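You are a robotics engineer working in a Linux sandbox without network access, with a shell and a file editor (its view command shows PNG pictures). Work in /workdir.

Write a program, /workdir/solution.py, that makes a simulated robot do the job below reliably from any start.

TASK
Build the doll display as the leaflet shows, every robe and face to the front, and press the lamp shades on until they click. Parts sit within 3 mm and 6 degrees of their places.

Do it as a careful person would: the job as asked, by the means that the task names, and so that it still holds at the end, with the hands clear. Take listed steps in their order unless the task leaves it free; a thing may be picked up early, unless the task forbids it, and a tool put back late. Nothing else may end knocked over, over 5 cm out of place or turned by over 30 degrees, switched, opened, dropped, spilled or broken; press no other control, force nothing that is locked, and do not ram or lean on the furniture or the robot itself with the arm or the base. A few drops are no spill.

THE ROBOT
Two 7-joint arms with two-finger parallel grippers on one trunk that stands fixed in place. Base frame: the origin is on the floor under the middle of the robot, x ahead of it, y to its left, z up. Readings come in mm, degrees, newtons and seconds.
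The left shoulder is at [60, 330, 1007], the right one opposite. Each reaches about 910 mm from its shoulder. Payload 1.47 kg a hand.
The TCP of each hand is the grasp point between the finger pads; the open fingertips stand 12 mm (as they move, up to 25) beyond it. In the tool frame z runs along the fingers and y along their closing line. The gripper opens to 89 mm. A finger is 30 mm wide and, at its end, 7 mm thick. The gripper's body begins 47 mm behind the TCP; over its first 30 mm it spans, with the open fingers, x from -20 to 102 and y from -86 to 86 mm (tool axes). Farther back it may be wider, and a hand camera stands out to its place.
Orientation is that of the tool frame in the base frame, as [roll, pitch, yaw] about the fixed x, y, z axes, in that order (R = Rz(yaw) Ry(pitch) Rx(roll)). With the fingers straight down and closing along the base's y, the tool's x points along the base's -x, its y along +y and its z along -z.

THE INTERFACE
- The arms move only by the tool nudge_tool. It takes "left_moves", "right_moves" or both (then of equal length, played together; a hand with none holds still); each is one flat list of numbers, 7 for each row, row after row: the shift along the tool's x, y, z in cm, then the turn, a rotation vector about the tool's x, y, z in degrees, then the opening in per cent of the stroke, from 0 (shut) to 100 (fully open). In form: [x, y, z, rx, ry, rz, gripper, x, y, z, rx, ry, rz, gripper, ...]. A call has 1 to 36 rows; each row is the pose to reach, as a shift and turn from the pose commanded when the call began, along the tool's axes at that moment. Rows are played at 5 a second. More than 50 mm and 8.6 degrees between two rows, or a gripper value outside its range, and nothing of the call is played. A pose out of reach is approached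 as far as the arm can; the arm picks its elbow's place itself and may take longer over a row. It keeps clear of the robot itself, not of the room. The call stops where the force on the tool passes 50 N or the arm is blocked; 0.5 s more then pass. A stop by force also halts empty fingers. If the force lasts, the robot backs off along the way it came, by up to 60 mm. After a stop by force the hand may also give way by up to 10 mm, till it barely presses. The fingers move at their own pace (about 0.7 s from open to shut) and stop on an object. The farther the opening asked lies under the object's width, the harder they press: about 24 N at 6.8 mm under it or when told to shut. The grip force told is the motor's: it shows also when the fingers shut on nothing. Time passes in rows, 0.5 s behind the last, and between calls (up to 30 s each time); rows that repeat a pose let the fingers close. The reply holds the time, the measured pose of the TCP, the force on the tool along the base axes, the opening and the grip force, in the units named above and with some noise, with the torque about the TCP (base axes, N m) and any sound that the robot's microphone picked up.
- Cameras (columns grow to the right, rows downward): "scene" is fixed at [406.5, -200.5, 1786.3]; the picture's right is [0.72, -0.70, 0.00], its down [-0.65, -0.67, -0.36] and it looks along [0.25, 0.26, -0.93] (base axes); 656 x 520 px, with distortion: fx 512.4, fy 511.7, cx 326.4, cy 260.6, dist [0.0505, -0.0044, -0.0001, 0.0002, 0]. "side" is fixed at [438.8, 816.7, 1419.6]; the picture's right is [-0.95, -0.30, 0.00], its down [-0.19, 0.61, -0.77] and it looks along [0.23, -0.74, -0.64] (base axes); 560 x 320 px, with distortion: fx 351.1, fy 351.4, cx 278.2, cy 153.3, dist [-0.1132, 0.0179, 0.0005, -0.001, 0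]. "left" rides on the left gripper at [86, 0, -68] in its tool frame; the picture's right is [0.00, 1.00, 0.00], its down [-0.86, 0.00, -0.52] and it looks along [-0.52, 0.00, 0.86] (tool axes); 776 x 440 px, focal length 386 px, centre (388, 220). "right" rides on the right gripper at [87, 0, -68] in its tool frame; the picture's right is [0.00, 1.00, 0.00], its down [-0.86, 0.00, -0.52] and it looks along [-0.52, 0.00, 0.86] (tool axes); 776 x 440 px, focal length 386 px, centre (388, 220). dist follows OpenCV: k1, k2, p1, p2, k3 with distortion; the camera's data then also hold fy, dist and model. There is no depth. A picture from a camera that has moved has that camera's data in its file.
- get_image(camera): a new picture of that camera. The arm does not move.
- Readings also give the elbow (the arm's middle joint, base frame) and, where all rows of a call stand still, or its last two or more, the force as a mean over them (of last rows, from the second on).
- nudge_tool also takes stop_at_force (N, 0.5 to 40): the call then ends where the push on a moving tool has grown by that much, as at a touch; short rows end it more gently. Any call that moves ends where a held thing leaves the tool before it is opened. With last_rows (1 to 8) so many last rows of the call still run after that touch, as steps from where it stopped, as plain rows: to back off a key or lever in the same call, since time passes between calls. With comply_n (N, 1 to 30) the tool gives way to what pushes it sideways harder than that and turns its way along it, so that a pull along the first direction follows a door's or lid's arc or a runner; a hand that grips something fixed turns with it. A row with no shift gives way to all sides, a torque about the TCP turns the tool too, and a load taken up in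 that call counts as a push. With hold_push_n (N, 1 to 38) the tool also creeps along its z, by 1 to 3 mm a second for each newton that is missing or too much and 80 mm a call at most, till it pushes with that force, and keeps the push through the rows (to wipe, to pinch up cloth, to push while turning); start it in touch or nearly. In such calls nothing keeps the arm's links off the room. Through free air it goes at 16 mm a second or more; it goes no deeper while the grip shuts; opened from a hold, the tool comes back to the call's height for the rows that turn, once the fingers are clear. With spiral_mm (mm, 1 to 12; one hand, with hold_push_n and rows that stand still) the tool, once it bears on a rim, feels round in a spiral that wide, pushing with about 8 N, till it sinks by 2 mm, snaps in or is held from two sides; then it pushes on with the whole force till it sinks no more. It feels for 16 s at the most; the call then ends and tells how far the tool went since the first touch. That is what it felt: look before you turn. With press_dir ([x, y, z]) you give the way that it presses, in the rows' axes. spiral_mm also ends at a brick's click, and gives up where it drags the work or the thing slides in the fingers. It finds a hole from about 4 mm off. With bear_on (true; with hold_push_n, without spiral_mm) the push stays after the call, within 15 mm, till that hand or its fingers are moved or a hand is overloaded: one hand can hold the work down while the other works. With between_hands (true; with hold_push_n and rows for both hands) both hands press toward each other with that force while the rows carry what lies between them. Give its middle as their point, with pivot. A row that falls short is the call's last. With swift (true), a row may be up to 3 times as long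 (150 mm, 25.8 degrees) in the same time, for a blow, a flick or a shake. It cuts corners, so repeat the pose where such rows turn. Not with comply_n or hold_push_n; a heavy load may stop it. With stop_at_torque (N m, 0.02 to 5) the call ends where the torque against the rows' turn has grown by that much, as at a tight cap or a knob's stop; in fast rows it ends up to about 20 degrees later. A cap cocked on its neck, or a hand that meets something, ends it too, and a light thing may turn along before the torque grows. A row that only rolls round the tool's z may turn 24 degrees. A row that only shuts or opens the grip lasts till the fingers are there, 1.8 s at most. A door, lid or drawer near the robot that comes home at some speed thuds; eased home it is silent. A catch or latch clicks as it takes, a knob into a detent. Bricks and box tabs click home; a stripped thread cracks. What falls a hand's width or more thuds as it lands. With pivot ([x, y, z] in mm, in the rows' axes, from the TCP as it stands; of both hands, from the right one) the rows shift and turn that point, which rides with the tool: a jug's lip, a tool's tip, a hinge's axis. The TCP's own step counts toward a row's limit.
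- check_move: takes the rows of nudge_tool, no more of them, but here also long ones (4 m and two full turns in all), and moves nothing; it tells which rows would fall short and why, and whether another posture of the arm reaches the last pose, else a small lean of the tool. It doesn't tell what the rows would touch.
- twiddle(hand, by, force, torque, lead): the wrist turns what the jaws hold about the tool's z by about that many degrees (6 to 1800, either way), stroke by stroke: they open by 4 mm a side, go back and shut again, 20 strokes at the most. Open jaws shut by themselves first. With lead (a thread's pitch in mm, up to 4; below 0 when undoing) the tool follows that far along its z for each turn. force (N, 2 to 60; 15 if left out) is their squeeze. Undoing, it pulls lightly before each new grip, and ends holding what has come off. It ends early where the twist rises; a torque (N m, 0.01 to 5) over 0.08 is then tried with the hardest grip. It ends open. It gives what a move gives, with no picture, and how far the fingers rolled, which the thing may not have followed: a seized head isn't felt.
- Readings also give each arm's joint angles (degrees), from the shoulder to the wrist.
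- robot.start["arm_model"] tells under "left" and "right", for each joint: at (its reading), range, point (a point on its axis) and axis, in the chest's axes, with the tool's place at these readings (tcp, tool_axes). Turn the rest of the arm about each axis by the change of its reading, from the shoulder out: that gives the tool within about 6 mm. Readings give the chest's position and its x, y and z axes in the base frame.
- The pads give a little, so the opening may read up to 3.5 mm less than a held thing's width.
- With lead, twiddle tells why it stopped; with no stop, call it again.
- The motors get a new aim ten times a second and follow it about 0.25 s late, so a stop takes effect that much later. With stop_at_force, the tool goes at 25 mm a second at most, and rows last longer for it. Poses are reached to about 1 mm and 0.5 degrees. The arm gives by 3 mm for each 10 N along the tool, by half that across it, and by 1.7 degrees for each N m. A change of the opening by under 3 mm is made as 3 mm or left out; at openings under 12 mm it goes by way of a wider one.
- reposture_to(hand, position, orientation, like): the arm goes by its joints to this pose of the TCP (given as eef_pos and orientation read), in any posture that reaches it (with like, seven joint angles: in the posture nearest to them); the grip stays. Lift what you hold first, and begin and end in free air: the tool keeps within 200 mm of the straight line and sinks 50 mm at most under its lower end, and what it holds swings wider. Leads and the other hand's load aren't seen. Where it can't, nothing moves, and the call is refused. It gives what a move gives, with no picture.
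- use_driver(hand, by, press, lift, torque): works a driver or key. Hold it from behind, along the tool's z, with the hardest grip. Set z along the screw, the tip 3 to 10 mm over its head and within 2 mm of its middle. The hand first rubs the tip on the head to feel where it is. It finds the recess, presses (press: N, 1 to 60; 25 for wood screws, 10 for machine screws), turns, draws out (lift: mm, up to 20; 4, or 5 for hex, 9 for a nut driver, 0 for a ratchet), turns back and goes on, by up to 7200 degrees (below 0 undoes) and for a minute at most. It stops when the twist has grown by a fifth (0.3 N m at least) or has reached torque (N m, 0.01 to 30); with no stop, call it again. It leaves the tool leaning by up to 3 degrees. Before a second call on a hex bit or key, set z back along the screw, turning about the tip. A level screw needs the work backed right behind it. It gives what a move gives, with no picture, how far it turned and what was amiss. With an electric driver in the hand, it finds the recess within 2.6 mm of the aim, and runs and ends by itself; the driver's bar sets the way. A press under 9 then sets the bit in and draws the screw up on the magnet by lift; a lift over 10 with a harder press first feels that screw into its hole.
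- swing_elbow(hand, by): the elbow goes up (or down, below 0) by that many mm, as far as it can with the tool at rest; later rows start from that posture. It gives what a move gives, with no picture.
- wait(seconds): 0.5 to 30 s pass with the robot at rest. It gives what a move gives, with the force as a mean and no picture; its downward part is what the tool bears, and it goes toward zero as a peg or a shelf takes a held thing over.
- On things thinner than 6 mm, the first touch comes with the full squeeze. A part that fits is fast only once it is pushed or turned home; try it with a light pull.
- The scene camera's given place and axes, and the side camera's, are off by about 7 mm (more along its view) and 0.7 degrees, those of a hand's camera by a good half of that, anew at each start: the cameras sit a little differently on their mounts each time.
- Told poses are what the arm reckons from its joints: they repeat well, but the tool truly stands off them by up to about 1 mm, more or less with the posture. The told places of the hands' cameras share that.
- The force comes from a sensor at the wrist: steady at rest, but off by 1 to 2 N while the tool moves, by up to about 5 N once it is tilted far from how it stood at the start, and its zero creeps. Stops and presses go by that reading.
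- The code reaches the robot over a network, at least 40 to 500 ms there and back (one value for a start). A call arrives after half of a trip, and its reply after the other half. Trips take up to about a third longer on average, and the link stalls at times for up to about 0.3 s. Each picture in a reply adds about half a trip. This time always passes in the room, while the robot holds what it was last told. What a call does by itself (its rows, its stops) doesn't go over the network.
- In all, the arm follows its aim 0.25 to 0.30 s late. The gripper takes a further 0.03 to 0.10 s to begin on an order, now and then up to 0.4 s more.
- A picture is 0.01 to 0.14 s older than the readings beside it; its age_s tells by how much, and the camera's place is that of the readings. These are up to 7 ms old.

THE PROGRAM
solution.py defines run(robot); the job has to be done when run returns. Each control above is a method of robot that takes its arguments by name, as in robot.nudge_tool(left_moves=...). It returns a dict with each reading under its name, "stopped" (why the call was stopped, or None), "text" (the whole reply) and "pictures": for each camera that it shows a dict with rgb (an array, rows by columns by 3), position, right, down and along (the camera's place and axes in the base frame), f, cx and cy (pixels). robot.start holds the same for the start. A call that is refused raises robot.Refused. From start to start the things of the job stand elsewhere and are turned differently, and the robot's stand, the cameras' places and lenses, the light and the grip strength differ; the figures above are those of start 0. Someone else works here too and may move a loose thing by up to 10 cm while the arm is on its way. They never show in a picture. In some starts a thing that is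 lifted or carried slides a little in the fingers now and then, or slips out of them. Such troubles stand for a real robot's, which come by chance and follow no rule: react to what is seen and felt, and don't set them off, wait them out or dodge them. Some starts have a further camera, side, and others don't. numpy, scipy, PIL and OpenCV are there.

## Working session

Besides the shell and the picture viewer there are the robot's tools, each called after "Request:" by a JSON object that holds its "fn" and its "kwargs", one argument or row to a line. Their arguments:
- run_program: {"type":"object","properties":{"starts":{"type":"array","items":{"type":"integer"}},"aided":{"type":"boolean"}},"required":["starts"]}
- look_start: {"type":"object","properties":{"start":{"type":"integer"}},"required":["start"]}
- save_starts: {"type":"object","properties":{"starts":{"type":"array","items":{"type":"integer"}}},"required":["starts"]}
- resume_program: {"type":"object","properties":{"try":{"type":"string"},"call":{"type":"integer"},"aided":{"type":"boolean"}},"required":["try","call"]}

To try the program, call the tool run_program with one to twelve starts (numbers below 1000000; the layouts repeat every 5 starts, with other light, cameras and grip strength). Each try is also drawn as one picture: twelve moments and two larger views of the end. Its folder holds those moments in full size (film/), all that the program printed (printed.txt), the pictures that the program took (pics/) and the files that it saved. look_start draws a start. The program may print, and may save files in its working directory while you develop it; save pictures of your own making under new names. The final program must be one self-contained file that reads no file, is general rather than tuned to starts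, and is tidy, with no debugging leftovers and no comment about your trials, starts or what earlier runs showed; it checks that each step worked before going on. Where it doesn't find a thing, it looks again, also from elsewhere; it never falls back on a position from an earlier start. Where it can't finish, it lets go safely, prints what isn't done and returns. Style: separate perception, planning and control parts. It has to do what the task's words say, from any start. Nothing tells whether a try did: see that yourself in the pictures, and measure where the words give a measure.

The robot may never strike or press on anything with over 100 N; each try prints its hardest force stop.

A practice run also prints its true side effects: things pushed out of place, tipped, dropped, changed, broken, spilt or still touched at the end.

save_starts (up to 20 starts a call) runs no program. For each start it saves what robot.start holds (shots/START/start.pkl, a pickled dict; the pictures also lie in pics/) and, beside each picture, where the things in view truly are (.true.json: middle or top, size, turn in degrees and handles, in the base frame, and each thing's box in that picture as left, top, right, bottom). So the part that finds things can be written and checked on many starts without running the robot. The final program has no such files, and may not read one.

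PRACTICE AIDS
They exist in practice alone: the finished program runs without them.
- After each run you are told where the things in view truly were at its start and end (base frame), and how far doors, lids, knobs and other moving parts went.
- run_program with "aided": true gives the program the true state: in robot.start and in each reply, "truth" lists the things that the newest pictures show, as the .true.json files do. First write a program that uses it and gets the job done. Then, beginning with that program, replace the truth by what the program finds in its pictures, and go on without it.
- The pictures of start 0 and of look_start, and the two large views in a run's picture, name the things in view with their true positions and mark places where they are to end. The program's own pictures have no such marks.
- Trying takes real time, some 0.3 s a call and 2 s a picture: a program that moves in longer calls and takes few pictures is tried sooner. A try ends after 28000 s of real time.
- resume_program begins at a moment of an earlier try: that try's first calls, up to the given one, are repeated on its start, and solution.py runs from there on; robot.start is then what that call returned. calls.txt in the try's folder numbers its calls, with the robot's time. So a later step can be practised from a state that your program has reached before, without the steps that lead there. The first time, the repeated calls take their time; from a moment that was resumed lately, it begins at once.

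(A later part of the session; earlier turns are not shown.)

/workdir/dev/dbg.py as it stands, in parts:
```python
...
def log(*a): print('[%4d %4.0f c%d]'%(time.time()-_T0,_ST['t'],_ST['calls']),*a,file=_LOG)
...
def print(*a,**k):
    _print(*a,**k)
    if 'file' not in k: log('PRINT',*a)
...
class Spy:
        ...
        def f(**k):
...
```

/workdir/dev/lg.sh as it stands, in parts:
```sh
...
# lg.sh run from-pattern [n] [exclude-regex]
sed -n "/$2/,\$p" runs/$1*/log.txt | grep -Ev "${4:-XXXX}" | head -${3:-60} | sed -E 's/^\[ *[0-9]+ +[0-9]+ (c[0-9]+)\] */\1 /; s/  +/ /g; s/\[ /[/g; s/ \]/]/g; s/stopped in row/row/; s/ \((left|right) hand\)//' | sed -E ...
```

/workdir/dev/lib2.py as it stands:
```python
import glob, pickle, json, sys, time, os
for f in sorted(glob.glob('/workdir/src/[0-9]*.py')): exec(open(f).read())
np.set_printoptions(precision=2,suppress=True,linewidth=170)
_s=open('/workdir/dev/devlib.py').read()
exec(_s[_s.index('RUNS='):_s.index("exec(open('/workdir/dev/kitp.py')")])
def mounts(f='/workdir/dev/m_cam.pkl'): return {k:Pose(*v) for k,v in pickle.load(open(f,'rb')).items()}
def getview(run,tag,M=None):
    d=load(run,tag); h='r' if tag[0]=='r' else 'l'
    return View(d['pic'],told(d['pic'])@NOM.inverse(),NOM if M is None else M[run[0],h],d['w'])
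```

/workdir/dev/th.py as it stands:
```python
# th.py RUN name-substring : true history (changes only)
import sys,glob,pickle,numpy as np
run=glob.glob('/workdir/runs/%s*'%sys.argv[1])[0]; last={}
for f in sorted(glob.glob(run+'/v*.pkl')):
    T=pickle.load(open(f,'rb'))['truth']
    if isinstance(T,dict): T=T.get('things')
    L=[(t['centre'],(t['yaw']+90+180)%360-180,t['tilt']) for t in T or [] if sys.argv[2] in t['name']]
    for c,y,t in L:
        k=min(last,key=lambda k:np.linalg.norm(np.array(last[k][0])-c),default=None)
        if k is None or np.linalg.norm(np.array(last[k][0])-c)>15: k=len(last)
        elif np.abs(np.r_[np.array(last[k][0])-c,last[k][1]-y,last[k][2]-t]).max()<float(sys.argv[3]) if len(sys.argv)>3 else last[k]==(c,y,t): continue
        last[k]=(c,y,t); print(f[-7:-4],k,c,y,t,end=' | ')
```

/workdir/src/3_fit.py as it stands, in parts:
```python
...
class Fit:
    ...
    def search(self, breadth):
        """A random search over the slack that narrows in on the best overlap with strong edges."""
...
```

```bash
cd /workdir && f(){ sed -E 's/^\[ *[0-9]+ +[0-9]+ (c[0-9]+)\] */\1 /; s/  +/ /g; s/\[ /[/g; s/ \]/]/g; s/stopped in row/row/; s/; the commanded pose now lies.*//' ; }; grep -n "=====" runs/032_start37/log.txt | tail -22 | cut -c1-70 | tr '\n' ';'; echo; grep "middle leaf" runs/032_start37/log.txt | f | tail -42 | cut -c1-150
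```

```text
248:[ 615  381 c276] ===== left shade 1;273:[ 664  424 c305] ===== right shade 1;298:[ 708  462 c330] ===== right leaf 1;321:[ 751  503 c356] ===== left leaf 1;344:[ 792  541 c381] ===== left leaf 2;353:[ 813  560 c393] ===== left leaf 3;362:[ 832  579 c405] ===== left leaf 4;371:[ 853  598 c417] ===== middle leaf 1;399:[ 891  634 c442] ===== pink body 1;422:[ 931  670 c468] ===== yellow body 1;445:[ 961  698 c490] ===== green body 1;468:[ 995  730 c515] ===== left bare head 1;491:[1026  759 c537] ===== middle bare head 1;514:[1057  790 c562] ===== right bare head 1;537:[1091  820 c584] ===== green tree 1;560:[1125  854 c610] ===== pink tree 1;583:[1162  888 c635] ===== pink tree 2;592:[1184  907 c647] ===== inspect;615:[1213  931 c672] ===== middle leaf 2;620:[1219  944 c675] ===== inspect;643:[1246  968 c700] ===== middle leaf 3;648:[1252  981 c703] ===== inspect;
c51 find middle leaf True [723.3 310.9 746.] [0.1 3. 89.5]
c417 ===== middle leaf 1
c417 plan middle leaf left (90,32) (-1,40) dais [803. 63.8 753.] -1.3 grip [4.1 0. 162.4] [180. -35. 0.]
c423 fit middle leaf [95] OK 0.91/296 d [-0.2 0.6 -0.] [-0. 0.1 -0.] at [722.9 311.7 746.] [0.1 3.1 89.5] TRUE d[-0.1 -0.9] foot 746 yaw 89 tilt 3
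c426 fit middle leaf [96] OK 0.81/345 d [0. -0.1 0.] [0. -0.1 0.1] at [722.9 311.6 746.] [0.1 3.1 89.6] TRUE d[-0.1 -0.7] foot 746 yaw 89 tilt 3
c430 fit middle leaf held [97] OK 0.94/458 d [0.6 -0. -0.4] [-0.2 0.1 -0.1] at [722.1 312.2 767.9] [0.3 0.3 89.6] TRUE d[0.5 -0.5] foot 768 yaw 89 til
c430 plan middle leaf left (90,35) (-1,40) dais [803. 63.8 753.] -1.3 grip [3.7 -0.5 162.7] [179.8 -35.1 0.]
c433 fit middle leaf held [98] OK 0.96/467 d [0. -0.2 -0.] [-0. -0. -0.1] at [763.4 65.1 905.1] [0.1 -5. -1.] TRUE d[0.3 -0.1] foot 905 yaw -1 tilt 5
c433 plan middle leaf left (-1,40) (-1,40) dais [803. 63.9 753.] -1.3 grip [3.8 -0.4 162.7] [179.9 -35. 0.1]
c437 fit middle leaf held [99] OK 0.89/433 d [-0.1 0.1 0.2] [0. 0.1 -0.1] at [803.2 63.6 765.5] [0.1 -5.1 -1.5] TRUE d[-0.3 -0.6] foot 766 yaw -1 tilt
c437 plan middle leaf left (-1,40) (-1,40) dais [802.8 63.9 753.] -1.2 grip [3.8 -0.4 162.6] [179.9 -35.1 0.1]
c437 insert middle leaf goal [792.4 63.7 915.3]
c442 fit middle leaf [100] OK 0.88/202 d [-0. -0. 0.] [0.1 6. 0.1] at [803.4 63.9 746.3] [0.2 0.8 -1.3] TRUE d[-0.5 -0.6] foot 746 yaw -1 tilt 1
c442 PLACED middle leaf seated True turn -0.1
c672 fit middle leaf [154, 152, 153, 151] OK 0.93/712 d [0.1 0.2 0.] [-0. 0.6 0.1] at [802.1 63.5 746.] [0.1 1.4 -1.2] TRUE d[0. -0.3] foot 746 yaw -1
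c672 ===== middle leaf 2
c675 fit middle leaf [155] OK 0.92/219 d [-0. 0. 0.] [-0. -0.3 0.] at [802.4 63.6 746.] [0.1 1.1 -1.2] TRUE d[0.1 -0.4] foot 746 yaw -1 tilt 1
c700 fit middle leaf [159, 157, 158, 156] OK 0.93/705 d [-0.1 -0.1 0.1] [-0. 0.2 0.] at [802. 63.8 746.1] [0.1 1.3 -1.1] TRUE d[0.2 -0.6] foot 746 yaw
c700 ===== middle leaf 3
c703 fit middle leaf [160] OK 0.89/210 d [-0. 0. 0.] [-0. -0.2 0.] at [802.4 63.9 746.] [0.1 1.1 -1.1] TRUE d[0.1 -0.7] foot 746 yaw -1 tilt 1
c728 fit middle leaf [164, 162, 163, 161] OK 0.89/682 d [0.1 0.4 -0.] [-0. 0.3 -0.] at [802. 63.6 746.] [0. 1.5 -1.2] TRUE d[-0. -0.5] foot 746 yaw -1
c728 PRINT Not done: middle leaf
```

```bash
cd /workdir && cat > dev/f.sh <<'E'
#!/bin/bash
# f.sh run from to [exclude] : log lines by number
sed -n "$2,$3p" runs/$1/log.txt | grep -Ev "${4:-XXXX}" | sed -E 's/^\[ *[0-9]+ +[0-9]+ (c[0-9]+)\] */\1 /; s/  +/ /g; s/\[ /[/g; s/ \]/]/g; s/stopped in row/row/; s/ \((left|right) hand\)//; s/; the commanded pose now lies.*//; s/.stop_at_force.: /saf/' | cut -c1-${W:-160}
E
chmod +x dev/f.sh; dev/f.sh 032_start37 336 371; dev/f.sh 032_start37 578 592
```

```text
c376 fit dais [86, 87] OK 0.81/195 d [-0.3 -0. -0.] [0. 0. -0.] at [734.3 65.1 740.] [0. 0. -1.3] TRUE d[0.7 -0.1] foot 740 yaw -1 tilt 0
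c376 insert left leaf goal [808.2 153.5 898.4]
c378 nudge l 26 {saf6} [808.3 153.5 897.7] F [0.6 -0.5 0.8] w86.0 row 22: FORCE
c378 inserted, tool-goal [0.1 0. -0.7] F [0.6 -0.5 0.8]
c379 fingers 88.8 w88.8 [808.3 153.5 897.7] F [0.5 -0.5 0.4]
c381 look 88 l [808.1 153.7 934.8] (-1,30) w88.8 ag78
c381 fit left leaf [88] OK 0.88/315 d [0.9 -0. 0.4] [0. -3.3 0.1] at [805.1 153.7 745.7] [0.1 -3.2 -1.2] TRUE d[0.2 -0.7] foot 746 yaw -1 tilt 3
c381 PLACED left leaf seated True turn 0.1
c381 ===== left leaf 2
c384 look 89 l [788.7 154.4 952.7] (-1,45) w88.8 ag74
c384 fit left leaf [89] OK 0.78/205 d [0.6 0.5 -0.2] [-0. -0. 0.] at [805.7 154.2 745.8] [0.1 -3.2 -1.2] TRUE d[-0.4 -1.2] foot 746 yaw -1 tilt 3
c385 fingers 0 w0.0 [789.4 153.9 952.6] F [0.4 -0.5 0.4]
c387 nudge l 31 {saf4} [790.2 153.5 928.7] F [0.3 -0.5 1.1] w0.0 row 15: FORCE
c391 fingers 88.8 w88.8 [797.6 154. 959.5] F [0.4 -0.4 0.3]
c393 look 90 l [796.8 154. 936.] (-1,45) w88.8 ag76
c393 fit left leaf [90] OK 0.76/245 d [-0. -0. 0.] [0.3 -3.6 -0.] at [805.7 154.1 746.] [0.3 -3.6 -1.2] TRUE d[0.1 -0.9] foot 746 yaw -1 tilt 3
c393 PLACED left leaf seated True turn 0.1
c393 ===== left leaf 3
c396 look 91 l [788.8 154. 952.1] (-1,45) w88.8 ag74
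c396 fit left leaf [91] OK 0.77/203 d [0. 0. 0.] [-0. 0.4 0.] at [805.7 154.2 746.] [0.2 -3.2 -1.2] TRUE d[-0.4 -1.] foot 746 yaw -1 tilt 3
c397 fingers 0 w0.0 [788.9 153.9 952.4] F [0.5 -0.6 0.4]
c399 nudge l 31 {saf4} [790.3 154. 928.8] F [0.5 -0.5 1.3] w0.0 row 14: FORCE
c403 fingers 88.8 w88.8 [797.1 154.2 959.3] F [0.5 -0.4 0.3]
c405 look 92 l [797.2 154.1 935.4] (-1,45) w88.8 ag76
c405 fit left leaf [92] OK 0.77/249 d [0.2 -0.3 -0.2] [-0. -3.5 0.] at [805.9 153.9 745.8] [-0. -3.5 -1.2] TRUE d[-0.2 -1.1] foot 746 yaw -1 tilt 3
c405 PLACED left leaf seated True turn 0.2
c405 ===== left leaf 4
c408 look 93 l [789. 154. 952.4] (-1,45) w88.8 ag75
c408 fit left leaf [93] OK 0.78/209 d [-0. -0. -0.] [0. 0.3 0.] at [805.9 153.9 746.] [-0. -3.3 -1.1] TRUE d[-0.5 -1.] foot 746 yaw -1 tilt 3
c409 fingers 0 w0.0 [789.1 154.2 952.5] F [0.5 -0.4 0.3]
c411 nudge l 32 {saf4} [790.9 154.1 928.6] F [0.6 -0.3 1.1] w0.0 row 15: FORCE
c415 fingers 88.8 w88.8 [796.9 154. 960.1] F [0.8 -0.6 0.3]
c417 look 94 l [797.1 153.8 935.7] (-1,45) w88.8 ag76
c417 fit left leaf [94] OK 0.97/221 d [-1.1 -0.1 -0.7] [0. 0.2 -0.] at [804.8 153.8 745.3] [0. 0.2 -1.2] TRUE d[-0.1 -0.8] foot 746 yaw -1 tilt 0
c417 PLACED left leaf seated True turn 0.2
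c417 ===== middle leaf 1
c632 inserted, tool-goal [0.1 -0.4 2.9] F [0.9 0. 1.4]
c633 fingers 51 w51.6 [681.1 -57.6 809.5] F [0.1 -0.3 0.4]
c635 look 148 l [680.8 -56.9 858.6] (17,39) w51.6 ag88
c635 fit pink tree [148] OK 0.89/182 d [-0. -0.1 0.8] [-0. -0.1 -0.] at [686.6 -55.7 755.8] [0.4 -0.4 -1.4] 
c635 PLACED pink tree seated False turn -0.2
c635 ===== pink tree 2
c638 look 149 l [679.4 -55.4 876.1] (-1,45) w51.6 ag91
c638 fit pink tree [149] OK 0.89/161 d [-0.2 -0.1 0.] [-0. -0.1 -0.] at [686.4 -55.8 755.8] [0.4 -0.6 -1.4] 
c639 fingers 0 w0.0 [679.3 -55.9 876.4] F [0.4 -0.4 0.]
c641 nudge l 26 {saf4} [679.4 -56.3 849.7] F [0.3 0. 1.2] w0.0 row 17: FORCE
c645 fingers 51 w51.6 [678.5 -55.8 880.8] F [0.7 -0.1 0.2]
c647 look 150 l [678.5 -55.9 855.3] (-1,45) w51.6 ag92
c647 fit pink tree [150] OK 0.81/170 d [-0.2 -0.3 0.] [0.3 -0. 0.] at [686. -55.9 752.] [0.3 -0. -1.4] 
c647 PLACED pink tree seated True turn -0.2
c647 ===== inspect
```

```bash
cd /workdir && grep -n "=====\|PRINT" runs/032_start40/log.txt | tail -22 | cut -c1-90; n=$(grep -n "== yellow body 1" runs/032_start40/log.txt | cut -d: -f1); dev/f.sh 032_start40 $n $((n+34))
```

```text
252:[ 737  522 c288] ===== right leaf 1
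275:[ 781  573 c314] ===== left leaf 1
298:[ 830  619 c336] ===== left leaf 2
307:[ 854  642 c348] ===== middle leaf 1
335:[ 893  687 c373] ===== pink body 1
358:[ 934  732 c399] ===== yellow body 1
381:[1003  777 c423] PRINT yellow body: no grip suits it
414:[1055  818 c452] ===== right leaf 2
433:[1111  871 c475] ===== left leaf 3
444:[1142  903 c491] ===== middle leaf 2
457:[1171  927 c503] ===== right leaf 3
464:[1187  944 c514] PRINT right leaf: it isn't in the fingers
506:[1268 1013 c564] ===== hatted head 2
529:[1314 1072 c590] ===== crowned head 2
552:[1351 1114 c616] ===== right leaf 4
554:[1352 1114 c616] PRINT right leaf: no grip suits it
599:[1434 1191 c670] ===== hatted head 3
608:[1476 1250 c685] ===== right stem 2
612:[1479 1254 c688] PRINT right stem: the right stem isn't where it was
653:[1535 1330 c744] ===== right leaf 5
655:[1536 1330 c744] PRINT right leaf: no grip suits it
656:[1536 1330 c744] PRINT ENOUGH
c399 ===== yellow body 1
c399 plan yellow body right (26,45) (52,45) dais [670. 64.8 760.] -2.4 grip [-3.2 -4.5 28.9] [180. -45. 54.]
c402 look 93 r [553.2 -156.9 816.6] (26,45) w53.3 ag63
c402 fit yellow body [93] OK 0.97/191 d [0.4 -0.6 0.] [0. -0. 0.] at [557.1 -154.9 740.] [0. -0. -27.8] TRUE d[-0.1 0.9] foot 740 yaw -27 tilt 0
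c405 look 94 r [553.2 -157.7 768.7] (26,45) w53.3 ag82
c405 fit yellow body [94] OK 0.95/269 d [0. -0. -0.] [0. -0. 0.] at [557.1 -154.9 740.] [0. -0. -27.8] TRUE d[-0.1 0.9] foot 740 yaw -27 tilt 0
c407 fingers 0 w41.8 [553.1 -157.7 768.8] F [-0.2 0.7 1.]
c408 lifted [-0.1 0.4 0.7]
c409 look 95 r [552.8 -157.9 788.1] (26,45) w41.8 ag75
c409 fit yellow body held [95] OK 0.91/231 d [0.1 -0.6 0.1] [0.3 -0.6 0.3] at [557. -155.7 759.4] [0.3 -0.6 -27.5] TRUE d[0.3 0.7] foot 759 yaw -27 tilt 0
c412 look 96 r [643.2 30.1 811.8] (51,44) w41.8 ag59
c412 fit yellow body held [96] OK 0.93/213 d [0.1 0. 1.5] [3.1 -2.1 -0.3] at [645.8 33.7 784.5] [3. -2. -2.8] TRUE d[-1.1 0.3] foot 782 yaw -2 tilt 3
c412 fit dais [96] OK 0.99/184 d [0. -0.1 -0.] [-0. -0. -0.1] at [716. 62.9 740.] [-0. -0. -2.5] TRUE d[-1. 1.1] foot 740 yaw -2 tilt 0
c412 plan yellow body right (51,44) (52,41) None [560. 150. 740.] -2.5 grip [-1.5 -2.3 27.5] [-179.6 -40.8 53.9]
c416 look 97 r [558.7 147.7 784.5] (52,41) w41.8 ag63
c416 fit yellow body held [97] OK 0.91/210 d [-0.1 -0. -0.1] [0. 0.1 -0.] at [560.3 149.8 756.9] [-0.1 -0.1 -2.5] TRUE d[-0.3 1.1] foot 756 yaw -2 tilt 0
c416 insert yellow body goal [668.5 62.6 787.6]
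c419 nudge r 21 {saf6} [669.2 60.5 798.7] F [-0.1 0.5 0.9] w41.8 row 5: FORCE
c420 inserted, tool-goal [0.7 -2.2 18.6] F [-0.3 0.3 0.3]
c423 look 98 r [643.3 31.4 810.7] (52,41) w41.8 ag69
c423 fit yellow body held [98] OK 0.93/212 d [0.1 -0. 0.1] [-0.1 -0.5 -0.2] at [645. 33.5 783.2] [-0.3 -0.5 -2.5] TRUE d[-0.8 1.4] foot 782 yaw -2 tilt 1
c423 fit dais [98] OK 0.86/96 d [22.9 -14.9 -0.6] [-0. 0. 4.6] at [738.8 48. 739.4] [-0. 0. 2.1] TRUE d[-0.8 1.] foot 740 yaw 2 tilt 0
c423 plan yellow body NONE
c423 PRINT yellow body: no grip suits it
c424 fingers 88.8 w88.9 [450. 399.9 1079.8] F [-0.8 0. 0.6]
c425 nudge l 2 {saf8} [450. 399.9 1079.8] F [-0.8 0.1 0.6] w88.9 
c428 SWING WITH LOAD
c432 look 99 l [550.9 398.6 1043.2] (0,31) w88.9 ag99
c436 look 100 l [649.5 359.5 1025.] (10,45) w88.9 ag37
c440 look 101 l [479.9 304.1 999.3] (-10,52) w88.9 ag64
c444 look 102 l [520.8 158.9 1043.3] (-15,31) w88.9 ag100
c447 look 103 l [694.4 92.2 999.8] (-65,35) w88.9 ag89
c452 look 104 l [589.4 85.3 982.5] (5,55) w88.9 ag73
c452 fit dais [103, 104, 102, 100] OK 0.89/503 d [-0.3 2.1 -0.3] [0. -0. 0.] at [738.5 50.1 739.7] [0. -0. 2.2] TRUE d[-0.5 -1.1] foot 740 yaw 2 tilt 0
c452 fit rack [100, 99, 104, 101] OK 0.78/809 d [-0.4 -0.4 -0.3] [0. 0. 0.] at [722.5 310.5 739.7] [0. 0. -1.5] 
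```

```bash
cd /workdir && dev/f.sh 032_start40 414 466 " look "; python3 dev/th.py 032_start40 leaf 2>&1 | tail -20 | cut -c1-140
```

```text
c452 ===== right leaf 2
c453 fit yellow body held [105] OK 0.92/210 d [-0. 0. 0.1] [-0. -0. -0.1] at [442.5 -400.2 1053.7] [-17.5 11.2 -55.9] TRUE d[0.5 0.9] foot 1042 yaw -52 tilt 21
c453 plan yellow body NONE
c457 nudge r 32 {saf5} [597.6 -179.5 774.1] F [0. 0.6 0.5] w41.8 row 18: FORCE
c458 fingers 53 w52.9 [597.7 -179.5 774.1] F [0. 0.4 0.5]
c460 fit yellow body [106] OK 0.96/162 d [-2.5 -0.5 -6.4] [17.3 -11.7 -0.] at [587.9 -180.2 741.1] [-0. -0.2 -52.4] TRUE d[0.2 1.1] foot 740 yaw -54 tilt 0
c460 PLACED yellow body seated True turn -54.7
c466 fit right leaf [107] OK 0.92/183 d [-0. -0. 0.] [0. -0.6 -0.] at [809.9 -37.5 746.] [0.2 2.9 2.7] TRUE d[0.2 -0.4] foot 746 yaw -178 tilt 3
c466 fit middle leaf [107] OK 0.93/175 d [1.1 -0.3 0.5] [0.5 -0. -0.3] at [807.4 52.2 746.5] [0.6 -0.3 2.] TRUE d[-1. 0.6] foot 746 yaw 2 tilt 0
c467 fingers 0 w0.0 [812.1 -38.1 953.3] F [-0.1 0.3 0.7]
c469 nudge r 31 {saf4} [812.5 -38.2 928.3] F [-0.1 0.3 1.8] w0.0 row 15: FORCE
c473 fingers 88.8 w88.9 [805.5 -37.9 959.2] F [-0.2 0.5 0.5]
c475 fit right leaf [108] OK 0.82/246 d [-0. -0. -0.] [0.4 -0.2 -0.7] at [810.9 -37.8 746.] [0.4 -0.2 1.9] TRUE d[-1.7 0.3] foot 746 yaw -178 tilt 0
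c475 fit middle leaf [108] OK 0.89/224 d [0. -0. 0.] [0.4 0.1 -0.3] at [807.4 52.2 746.] [1. -0.2 1.7] TRUE d[-1.1 1.2] foot 746 yaw 2 tilt 0
c475 PLACED right leaf seated True turn -0.4
c475 ===== left leaf 3
c482 fit left leaf [109] OK 0.95/199 d [-0. 0. 0.] [-0.3 -0.1 -0.2] at [803.7 142.1 746.] [-0.3 1.4 2.] TRUE d[-0.6 -0.6] foot 746 yaw 2 tilt 2
c482 fit middle leaf [109] OK 0.83/147 d [-0. -0. 0.] [0.9 -0.1 0.4] at [807.3 52.1 746.] [2. -0.3 2.] TRUE d[-1. 2.5] foot 746 yaw 2 tilt 0
c483 fingers 0 w0.0 [801.1 141.5 952.9] F [-0.3 0.5 0.4]
c485 nudge l 31 {saf4} [800.9 142.4 928.1] F [-0.6 0.4 1.1] w0.0 row 15: FORCE
c489 fingers 88.8 w88.9 [794.2 142.8 959.] F [-0.7 0.6 -0.2]
c491 fit left leaf [110] OK 0.95/225 d [-0. 0. 0.] [-0. -0.1 0.1] at [803.7 142.1 746.] [-0. -0.1 2.1] TRUE d[-0.6 -0.1] foot 746 yaw 2 tilt 0
c491 fit middle leaf [110] OK 0.94/163 d [-0.2 0.3 0.1] [-0.2 0.5 -0.3] at [807.1 52.4 746.1] [1.8 0.2 1.8] TRUE d[-1.4 2.] foot 746 yaw 2 tilt 0
c491 PLACED left leaf seated True turn -0.2
c491 ===== middle leaf 2
c494 fit middle leaf [111] OK 0.88/185 d [0. -0. 0.] [0.2 -0.1 0.2] at [807.1 52.4 746.] [1.9 0.1 2.] TRUE d[-1.3 2.2] foot 746 yaw 2 tilt 0
c494 fit right leaf [111] OK 0.87/153 d [0. 0. -0.] [-0.8 -0.3 0.4] at [810.7 -37.5 746.] [-0.4 -0.5 2.3] TRUE d[-1.1 -1.] foot 746 yaw -178 tilt 0
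c494 fit left leaf [111] OK 0.97/179 d [0. -0. -0.] [0.4 -0.3 -0.1] at [803.6 142.3 746.] [0.3 -0.3 2.] TRUE d[-0.1 0.1] foot 746 yaw 2 tilt 0
c495 fingers 0 w0.0 [801.2 47.5 952.5] F [-0.3 0.6 0.2]
c497 nudge l 32 {saf4} [800.8 46.7 928.3] F [-0.3 0.4 1.1] w0.0 row 16: FORCE
c501 fingers 88.8 w88.9 [793.7 46.7 958.8] F [-0.4 0.6 -0.1]
c503 fit middle leaf [112] OK 0.76/248 d [0.1 0. 0.] [-0.2 -2.4 0.2] at [807.2 52.4 746.] [-0.2 -2.4 2.2] TRUE d[-0.9 -0.6] foot 746 yaw 2 tilt 3
c503 fit right leaf [112] OK 0.95/203 d [-3.9 4.1 11.3] [-3.3 1.6 -0.1] at [806.9 -33.4 757.3] [-3.7 1.2 2.2] TRUE d[0.7 -9.6] foot 746 yaw -178 tilt 0
c503 fit left leaf [112] OK 0.98/205 d [0.8 -1. 12.4] [0.5 -0.1 0.2] at [804.4 141.4 758.4] [0.9 -0.4 2.2] TRUE d[-1. 1.8] foot 746 yaw 2 tilt 0
c503 PLACED middle leaf seated True turn -0.1
c503 ===== right leaf 3
c503 plan right leaf left (2,54) (89,55) rack [723.8 361.5 746.] 88.5 grip [-0.7 0. 163.] [180. -55. 0.]
c509 fit right leaf [113] OK 0.88/244 d [-1.1 2.9 -0.3] [-0. -0.1 -0.1] at [805.8 -30.5 757.] [-3.7 1.1 2.1] TRUE d[1.9 -12.5] foot 746 yaw -178 tilt 0
c512 fit right leaf [114] OK 0.88/256 d [4.1 1.2 -0.1] [-0.3 -1.2 -0.6] at [809.9 -29.4 756.9] [-4. -0.2 1.6] TRUE d[-0.5 -14.] foot 746 yaw -178 tilt 0
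c514 fingers 0 w0.0 [808.4 -18.1 919.9] F [0.2 1.1 2.4]
c514 PRINT right leaf: it isn't in the fingers
c515 fingers 8.0 w7.9 [808.9 -17.7 919.9] F [-0.4 0.9 0.1]
c516 nudge l 2 {saf8} [808.9 -17.7 920.1] F [-0.5 0.9 0.1] w7.9 
001 0 [724.0, 365.0, 823.0] 88.0 3 | 001 1 [723.0, 320.0, 823.0] 88.0 3 | 001 2 [722.0, 267.0, 823.0] 88.0 3 | 069 3 [722.0, 270.0, 845.0] 8
```

View /workdir/runs/032_start40/film.png

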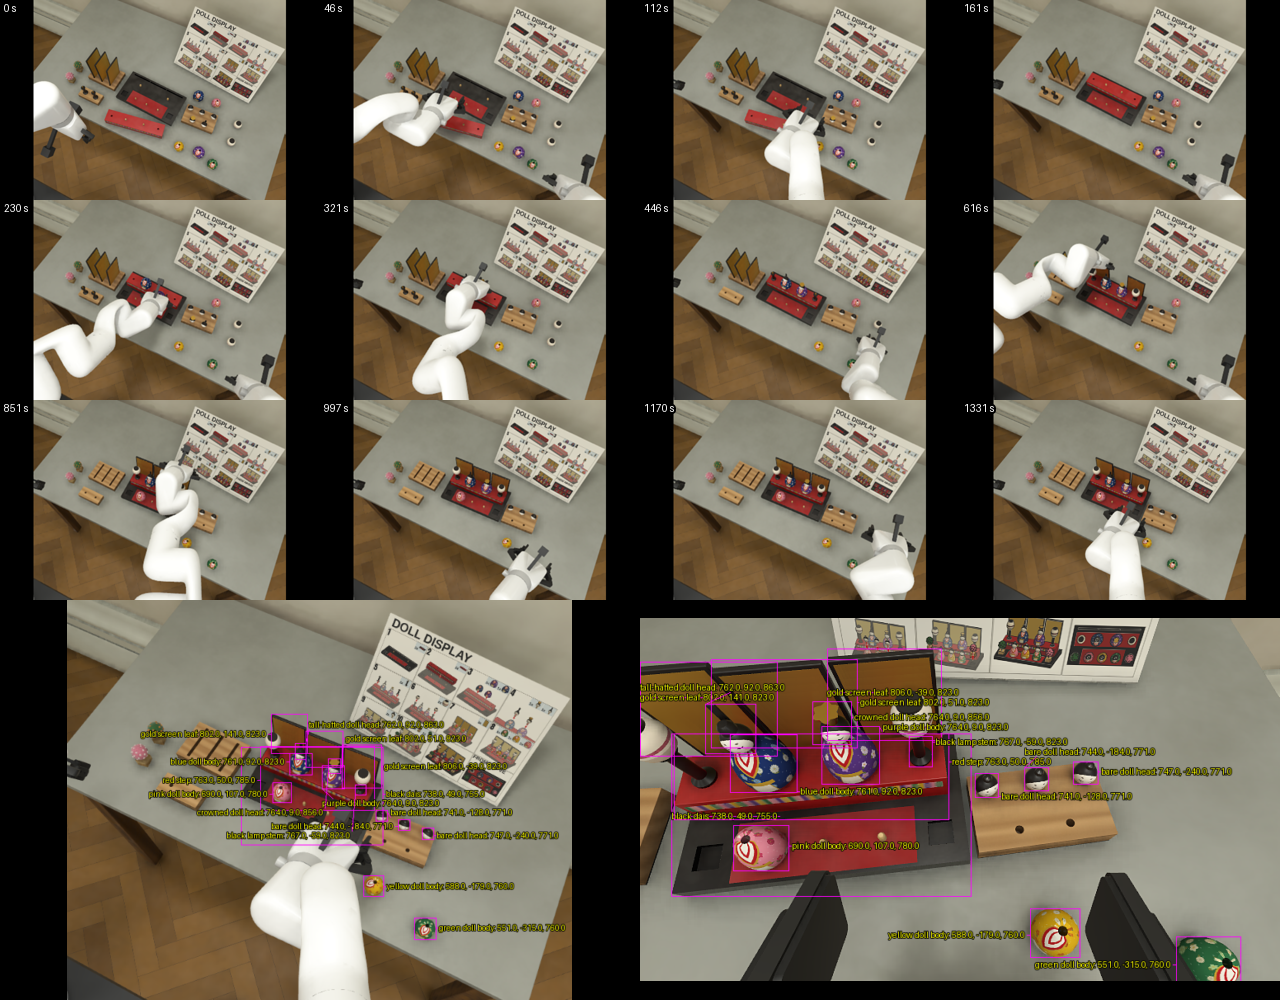

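```bash
cd /workdir && cat dev/show.py | head -50; cat dev/lib3.py; grep "look 11[0-3]" runs/032_start40/log.txt | cut -c1-100
```

```text
# show.py run n[,n..] [scale] [cols]: views with the fits made on them ; n:name crops to that thing
exec(open('/workdir/dev/lib2.py').read())
def rundir(r): return sorted(glob.glob(f'/workdir/runs/{r}*'))[0]
def vload(run,n):
    d=pickle.load(open(f'{rundir(run)}/v{n:03d}.pkl','rb')); v=View(d['pic'],Pose(*d['tool']),Pose(*pickle.load(open(f"{rundir(run)}/mount_{d['hand']}.pkl",'rb'))),d['w']); v.d=d; return v
def fits(run):
    f=open(rundir(run)+'/fits.pkl','rb'); L=[]
    while True:
        try: L.append(pickle.load(f))
        except EOFError: return L
def scene_of(v):
    sc=Scene()
    for t in sc.things.values(): t.local=None; t.base=None
    for n,(p,R,b) in v.d['state'].items(): sc.things[n].put(Pose(p,R),None)
    return sc
if __name__=='__main__':
    run=sys.argv[1]; F=fits(run); ims=[]; scale=float(sys.argv[3]) if len(sys.argv)>3 else 1; size=None
    for a in sys.argv[2].split(','):
        n,_,name=a.partition(':'); n=int(n); v=vload(run,n); sc=scene_of(v); it={}
        for nm,ns,p,R,s in F:
            if n in ns and name in nm and (nm not in it or ns[-1]==n): it[nm]=(Outline(sc.things[nm].shape,Pose(p,R),v,sc.bodies(sc.things[nm])),Pose(p,R))
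        im=draw(v,list(it.values()),4 if name else scale,15 if name else None); size=size or (name and 500)
        cv2.putText(im,a,(5,25),0,.8,(0,255,255),2); ims.append(im)
    mont(ims,int(sys.argv[4]) if len(sys.argv)>4 else 2,size=size or None)
exec(open('/workdir/dev/lib2.py').read())
class A:
    def __init__(s,st,h):
        s.hand=h; s.chain=Chain(st,h); s.width=OPEN
        s.pose=Pose(st[h+'_eef_pos'],rotation('xyz',*st[h+'_orientation'])); s.joints=np.radians(st[h+'_joint angles'])
def ht(R): return round(np.degrees(np.arctan2(R[0,1],-R[1,1]))),round(np.degrees(np.arcsin(R[2,0])))
def state(run,c):
    import glob
    S=pickle.load(open(glob.glob('/workdir/runs/%s*/state_c%d.pkl'%(run,c))[0],'rb')); sc=Scene(); arms=[A(S['start'],h) for h in('left','right')]
    for n,(base,loc,v) in S['things'].items():
        t=sc.things[n]; t.base={**sc.things,'left':arms[0],'right':arms[1]}.get(base); t.local=loc and Pose(*loc); vars(t).update(v)
    return sc,arms,Planner(sc,arms),S['start']
[1142  903 c491]   look 110 l [794.  142.7 935.1] (2,45) w88.9 ag82
[1145  907 c494]   look 111 l [801.1  47.1 952.3] (3,45) w88.9 ag85
[1171  927 c503]   look 112 l [793.8  46.5 935.7] (3,45) w88.9 ag88
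[1177  936 c509]   look 113 l [808.6 -23.1 950. ] (2,54) w88.9 ag69
```

```bash
cd /workdir && OMP_NUM_THREADS=1 python3 dev/show.py 032_start40 110,111,112,113 1 2
```

```text
(no output)
```

View /tmp/a.png

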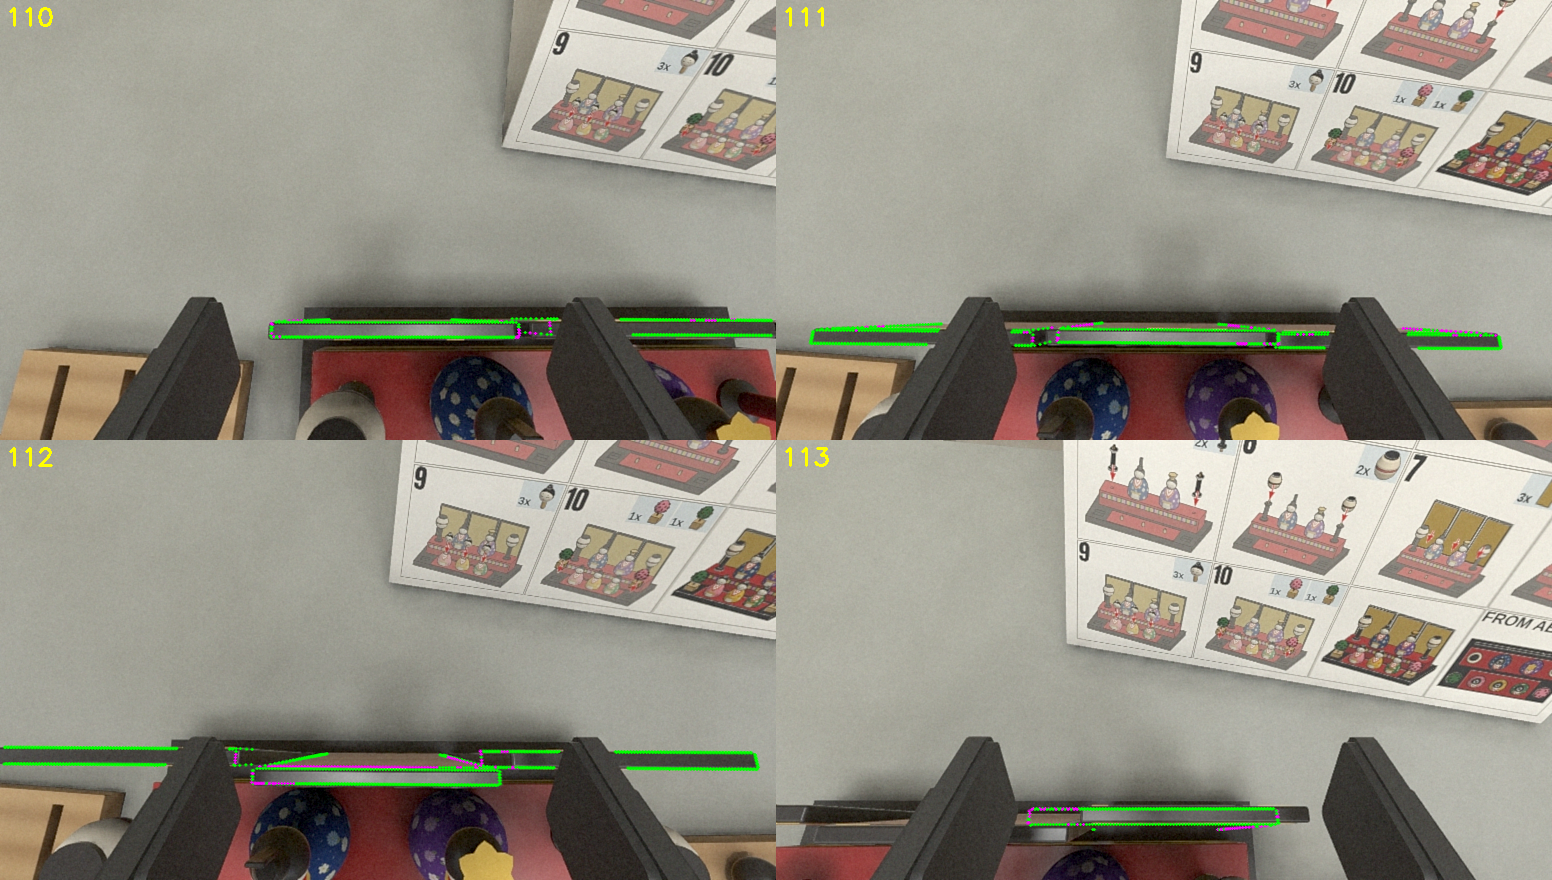

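```bash
cd /workdir && cat > dev/yaw.py <<'E'
import sys,re,glob,numpy as np,collections
S=collections.defaultdict(list)
for d in sorted(sum([glob.glob('runs/%s*'%r) for r in sys.argv[1:]],[])):
    L=open(d+'/log.txt').read().split('\n'); insp=False
    for i,l in enumerate(L):
        if '=====' in l: insp='inspect' in l
        m=re.search(r'(c\d+)\] +fit (.*(body|head)) (held)? \[([\d, ]+)\] (\w+) (\S+) d \[(.*?)\] \[(.*?)\] at \[(.*?)\] \[(.*?)\] TRUE.*yaw (\S+)',l)
        if not m: continue
        k='insp' if insp else 'placed' if 'PLACED' in L[i+1] else 'held' if m.group(4) and 'insert' in ''.join(L[i+1:i+4]) else None
        e=float(m.group(11).split()[2])-float(m.group(12))
        if k: S[(k,re.sub('left |right |middle ','',m.group(2)))].append(e)
for k in sorted(S): v=np.array(S[k]); print(k,len(v),'mean %.1f sd %.1f'%(v.mean(),v.std()),np.round(np.sort(v)[[0,1,-2,-1]],1))
E
python3 dev/yaw.py 029 032
```

```text
('held', 'bare head') 29 mean -0.1 sd 1.1 [-1.6 -1.4  2.   3. ]
('held', 'blue body') 12 mean -0.3 sd 0.3 [-1.  -0.8  0.1  0.1]
('held', 'crowned head') 13 mean -0.1 sd 0.2 [-0.5 -0.5  0.   0.5]
('held', 'green body') 9 mean -0.9 sd 0.6 [-1.6 -1.4 -0.5  0.4]
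('held', 'hatted head') 13 mean 0.5 sd 0.9 [-0.7 -0.6  1.5  2.4]
('held', 'pink body') 10 mean -0.5 sd 0.6 [-1.6 -1.4  0.3  0.5]
('held', 'purple body') 13 mean -0.6 sd 0.4 [-1.3 -1.2 -0.2 -0.1]
('held', 'yellow body') 10 mean -0.6 sd 0.5 [-1.4 -1.2 -0.2  0.4]
('insp', 'bare head') 36 mean -0.5 sd 0.9 [-2.5 -2.1  0.5  1.5]
('insp', 'blue body') 12 mean -1.1 sd 0.5 [-2.1 -2.  -0.6 -0.5]
('insp', 'crowned head') 12 mean 0.0 sd 0.7 [-0.8 -0.6  1.3  1.5]
('insp', 'green body') 12 mean -0.8 sd 0.5 [-1.3 -1.3  0.1  0.2]
('insp', 'hatted head') 12 mean 0.6 sd 0.9 [-0.3 -0.3  2.2  2.6]
('insp', 'pink body') 12 mean -1.2 sd 0.8 [-2.5 -2.3 -0.3 -0.2]
('insp', 'purple body') 12 mean -0.5 sd 0.7 [-1.3 -1.2  0.6  0.7]
('insp', 'yellow body') 12 mean -0.7 sd 0.2 [-1.  -0.9 -0.4 -0.3]
('placed', 'bare head') 29 mean -0.1 sd 1.0 [-1.5 -1.4  2.   3.2]
('placed', 'blue body') 12 mean -0.4 sd 0.3 [-1.  -0.8 -0.2 -0.2]
('placed', 'crowned head') 13 mean -0.1 sd 0.3 [-0.4 -0.4  0.4  0.5]
('placed', 'green body') 9 mean -1.0 sd 0.3 [-1.4 -1.3 -0.7 -0.4]
('placed', 'hatted head') 14 mean 0.5 sd 0.9 [-0.8 -0.6  1.4  2.7]
('placed', 'pink body') 10 mean -0.6 sd 0.5 [-1.4 -1.4  0.   0.4]
('placed', 'purple body') 12 mean -0.8 sd 0.4 [-1.3 -1.3 -0.4 -0.2]
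('placed', 'yellow body') 10 mean -0.7 sd 0.8 [-1.3 -1.2 -0.6  1.6]
```

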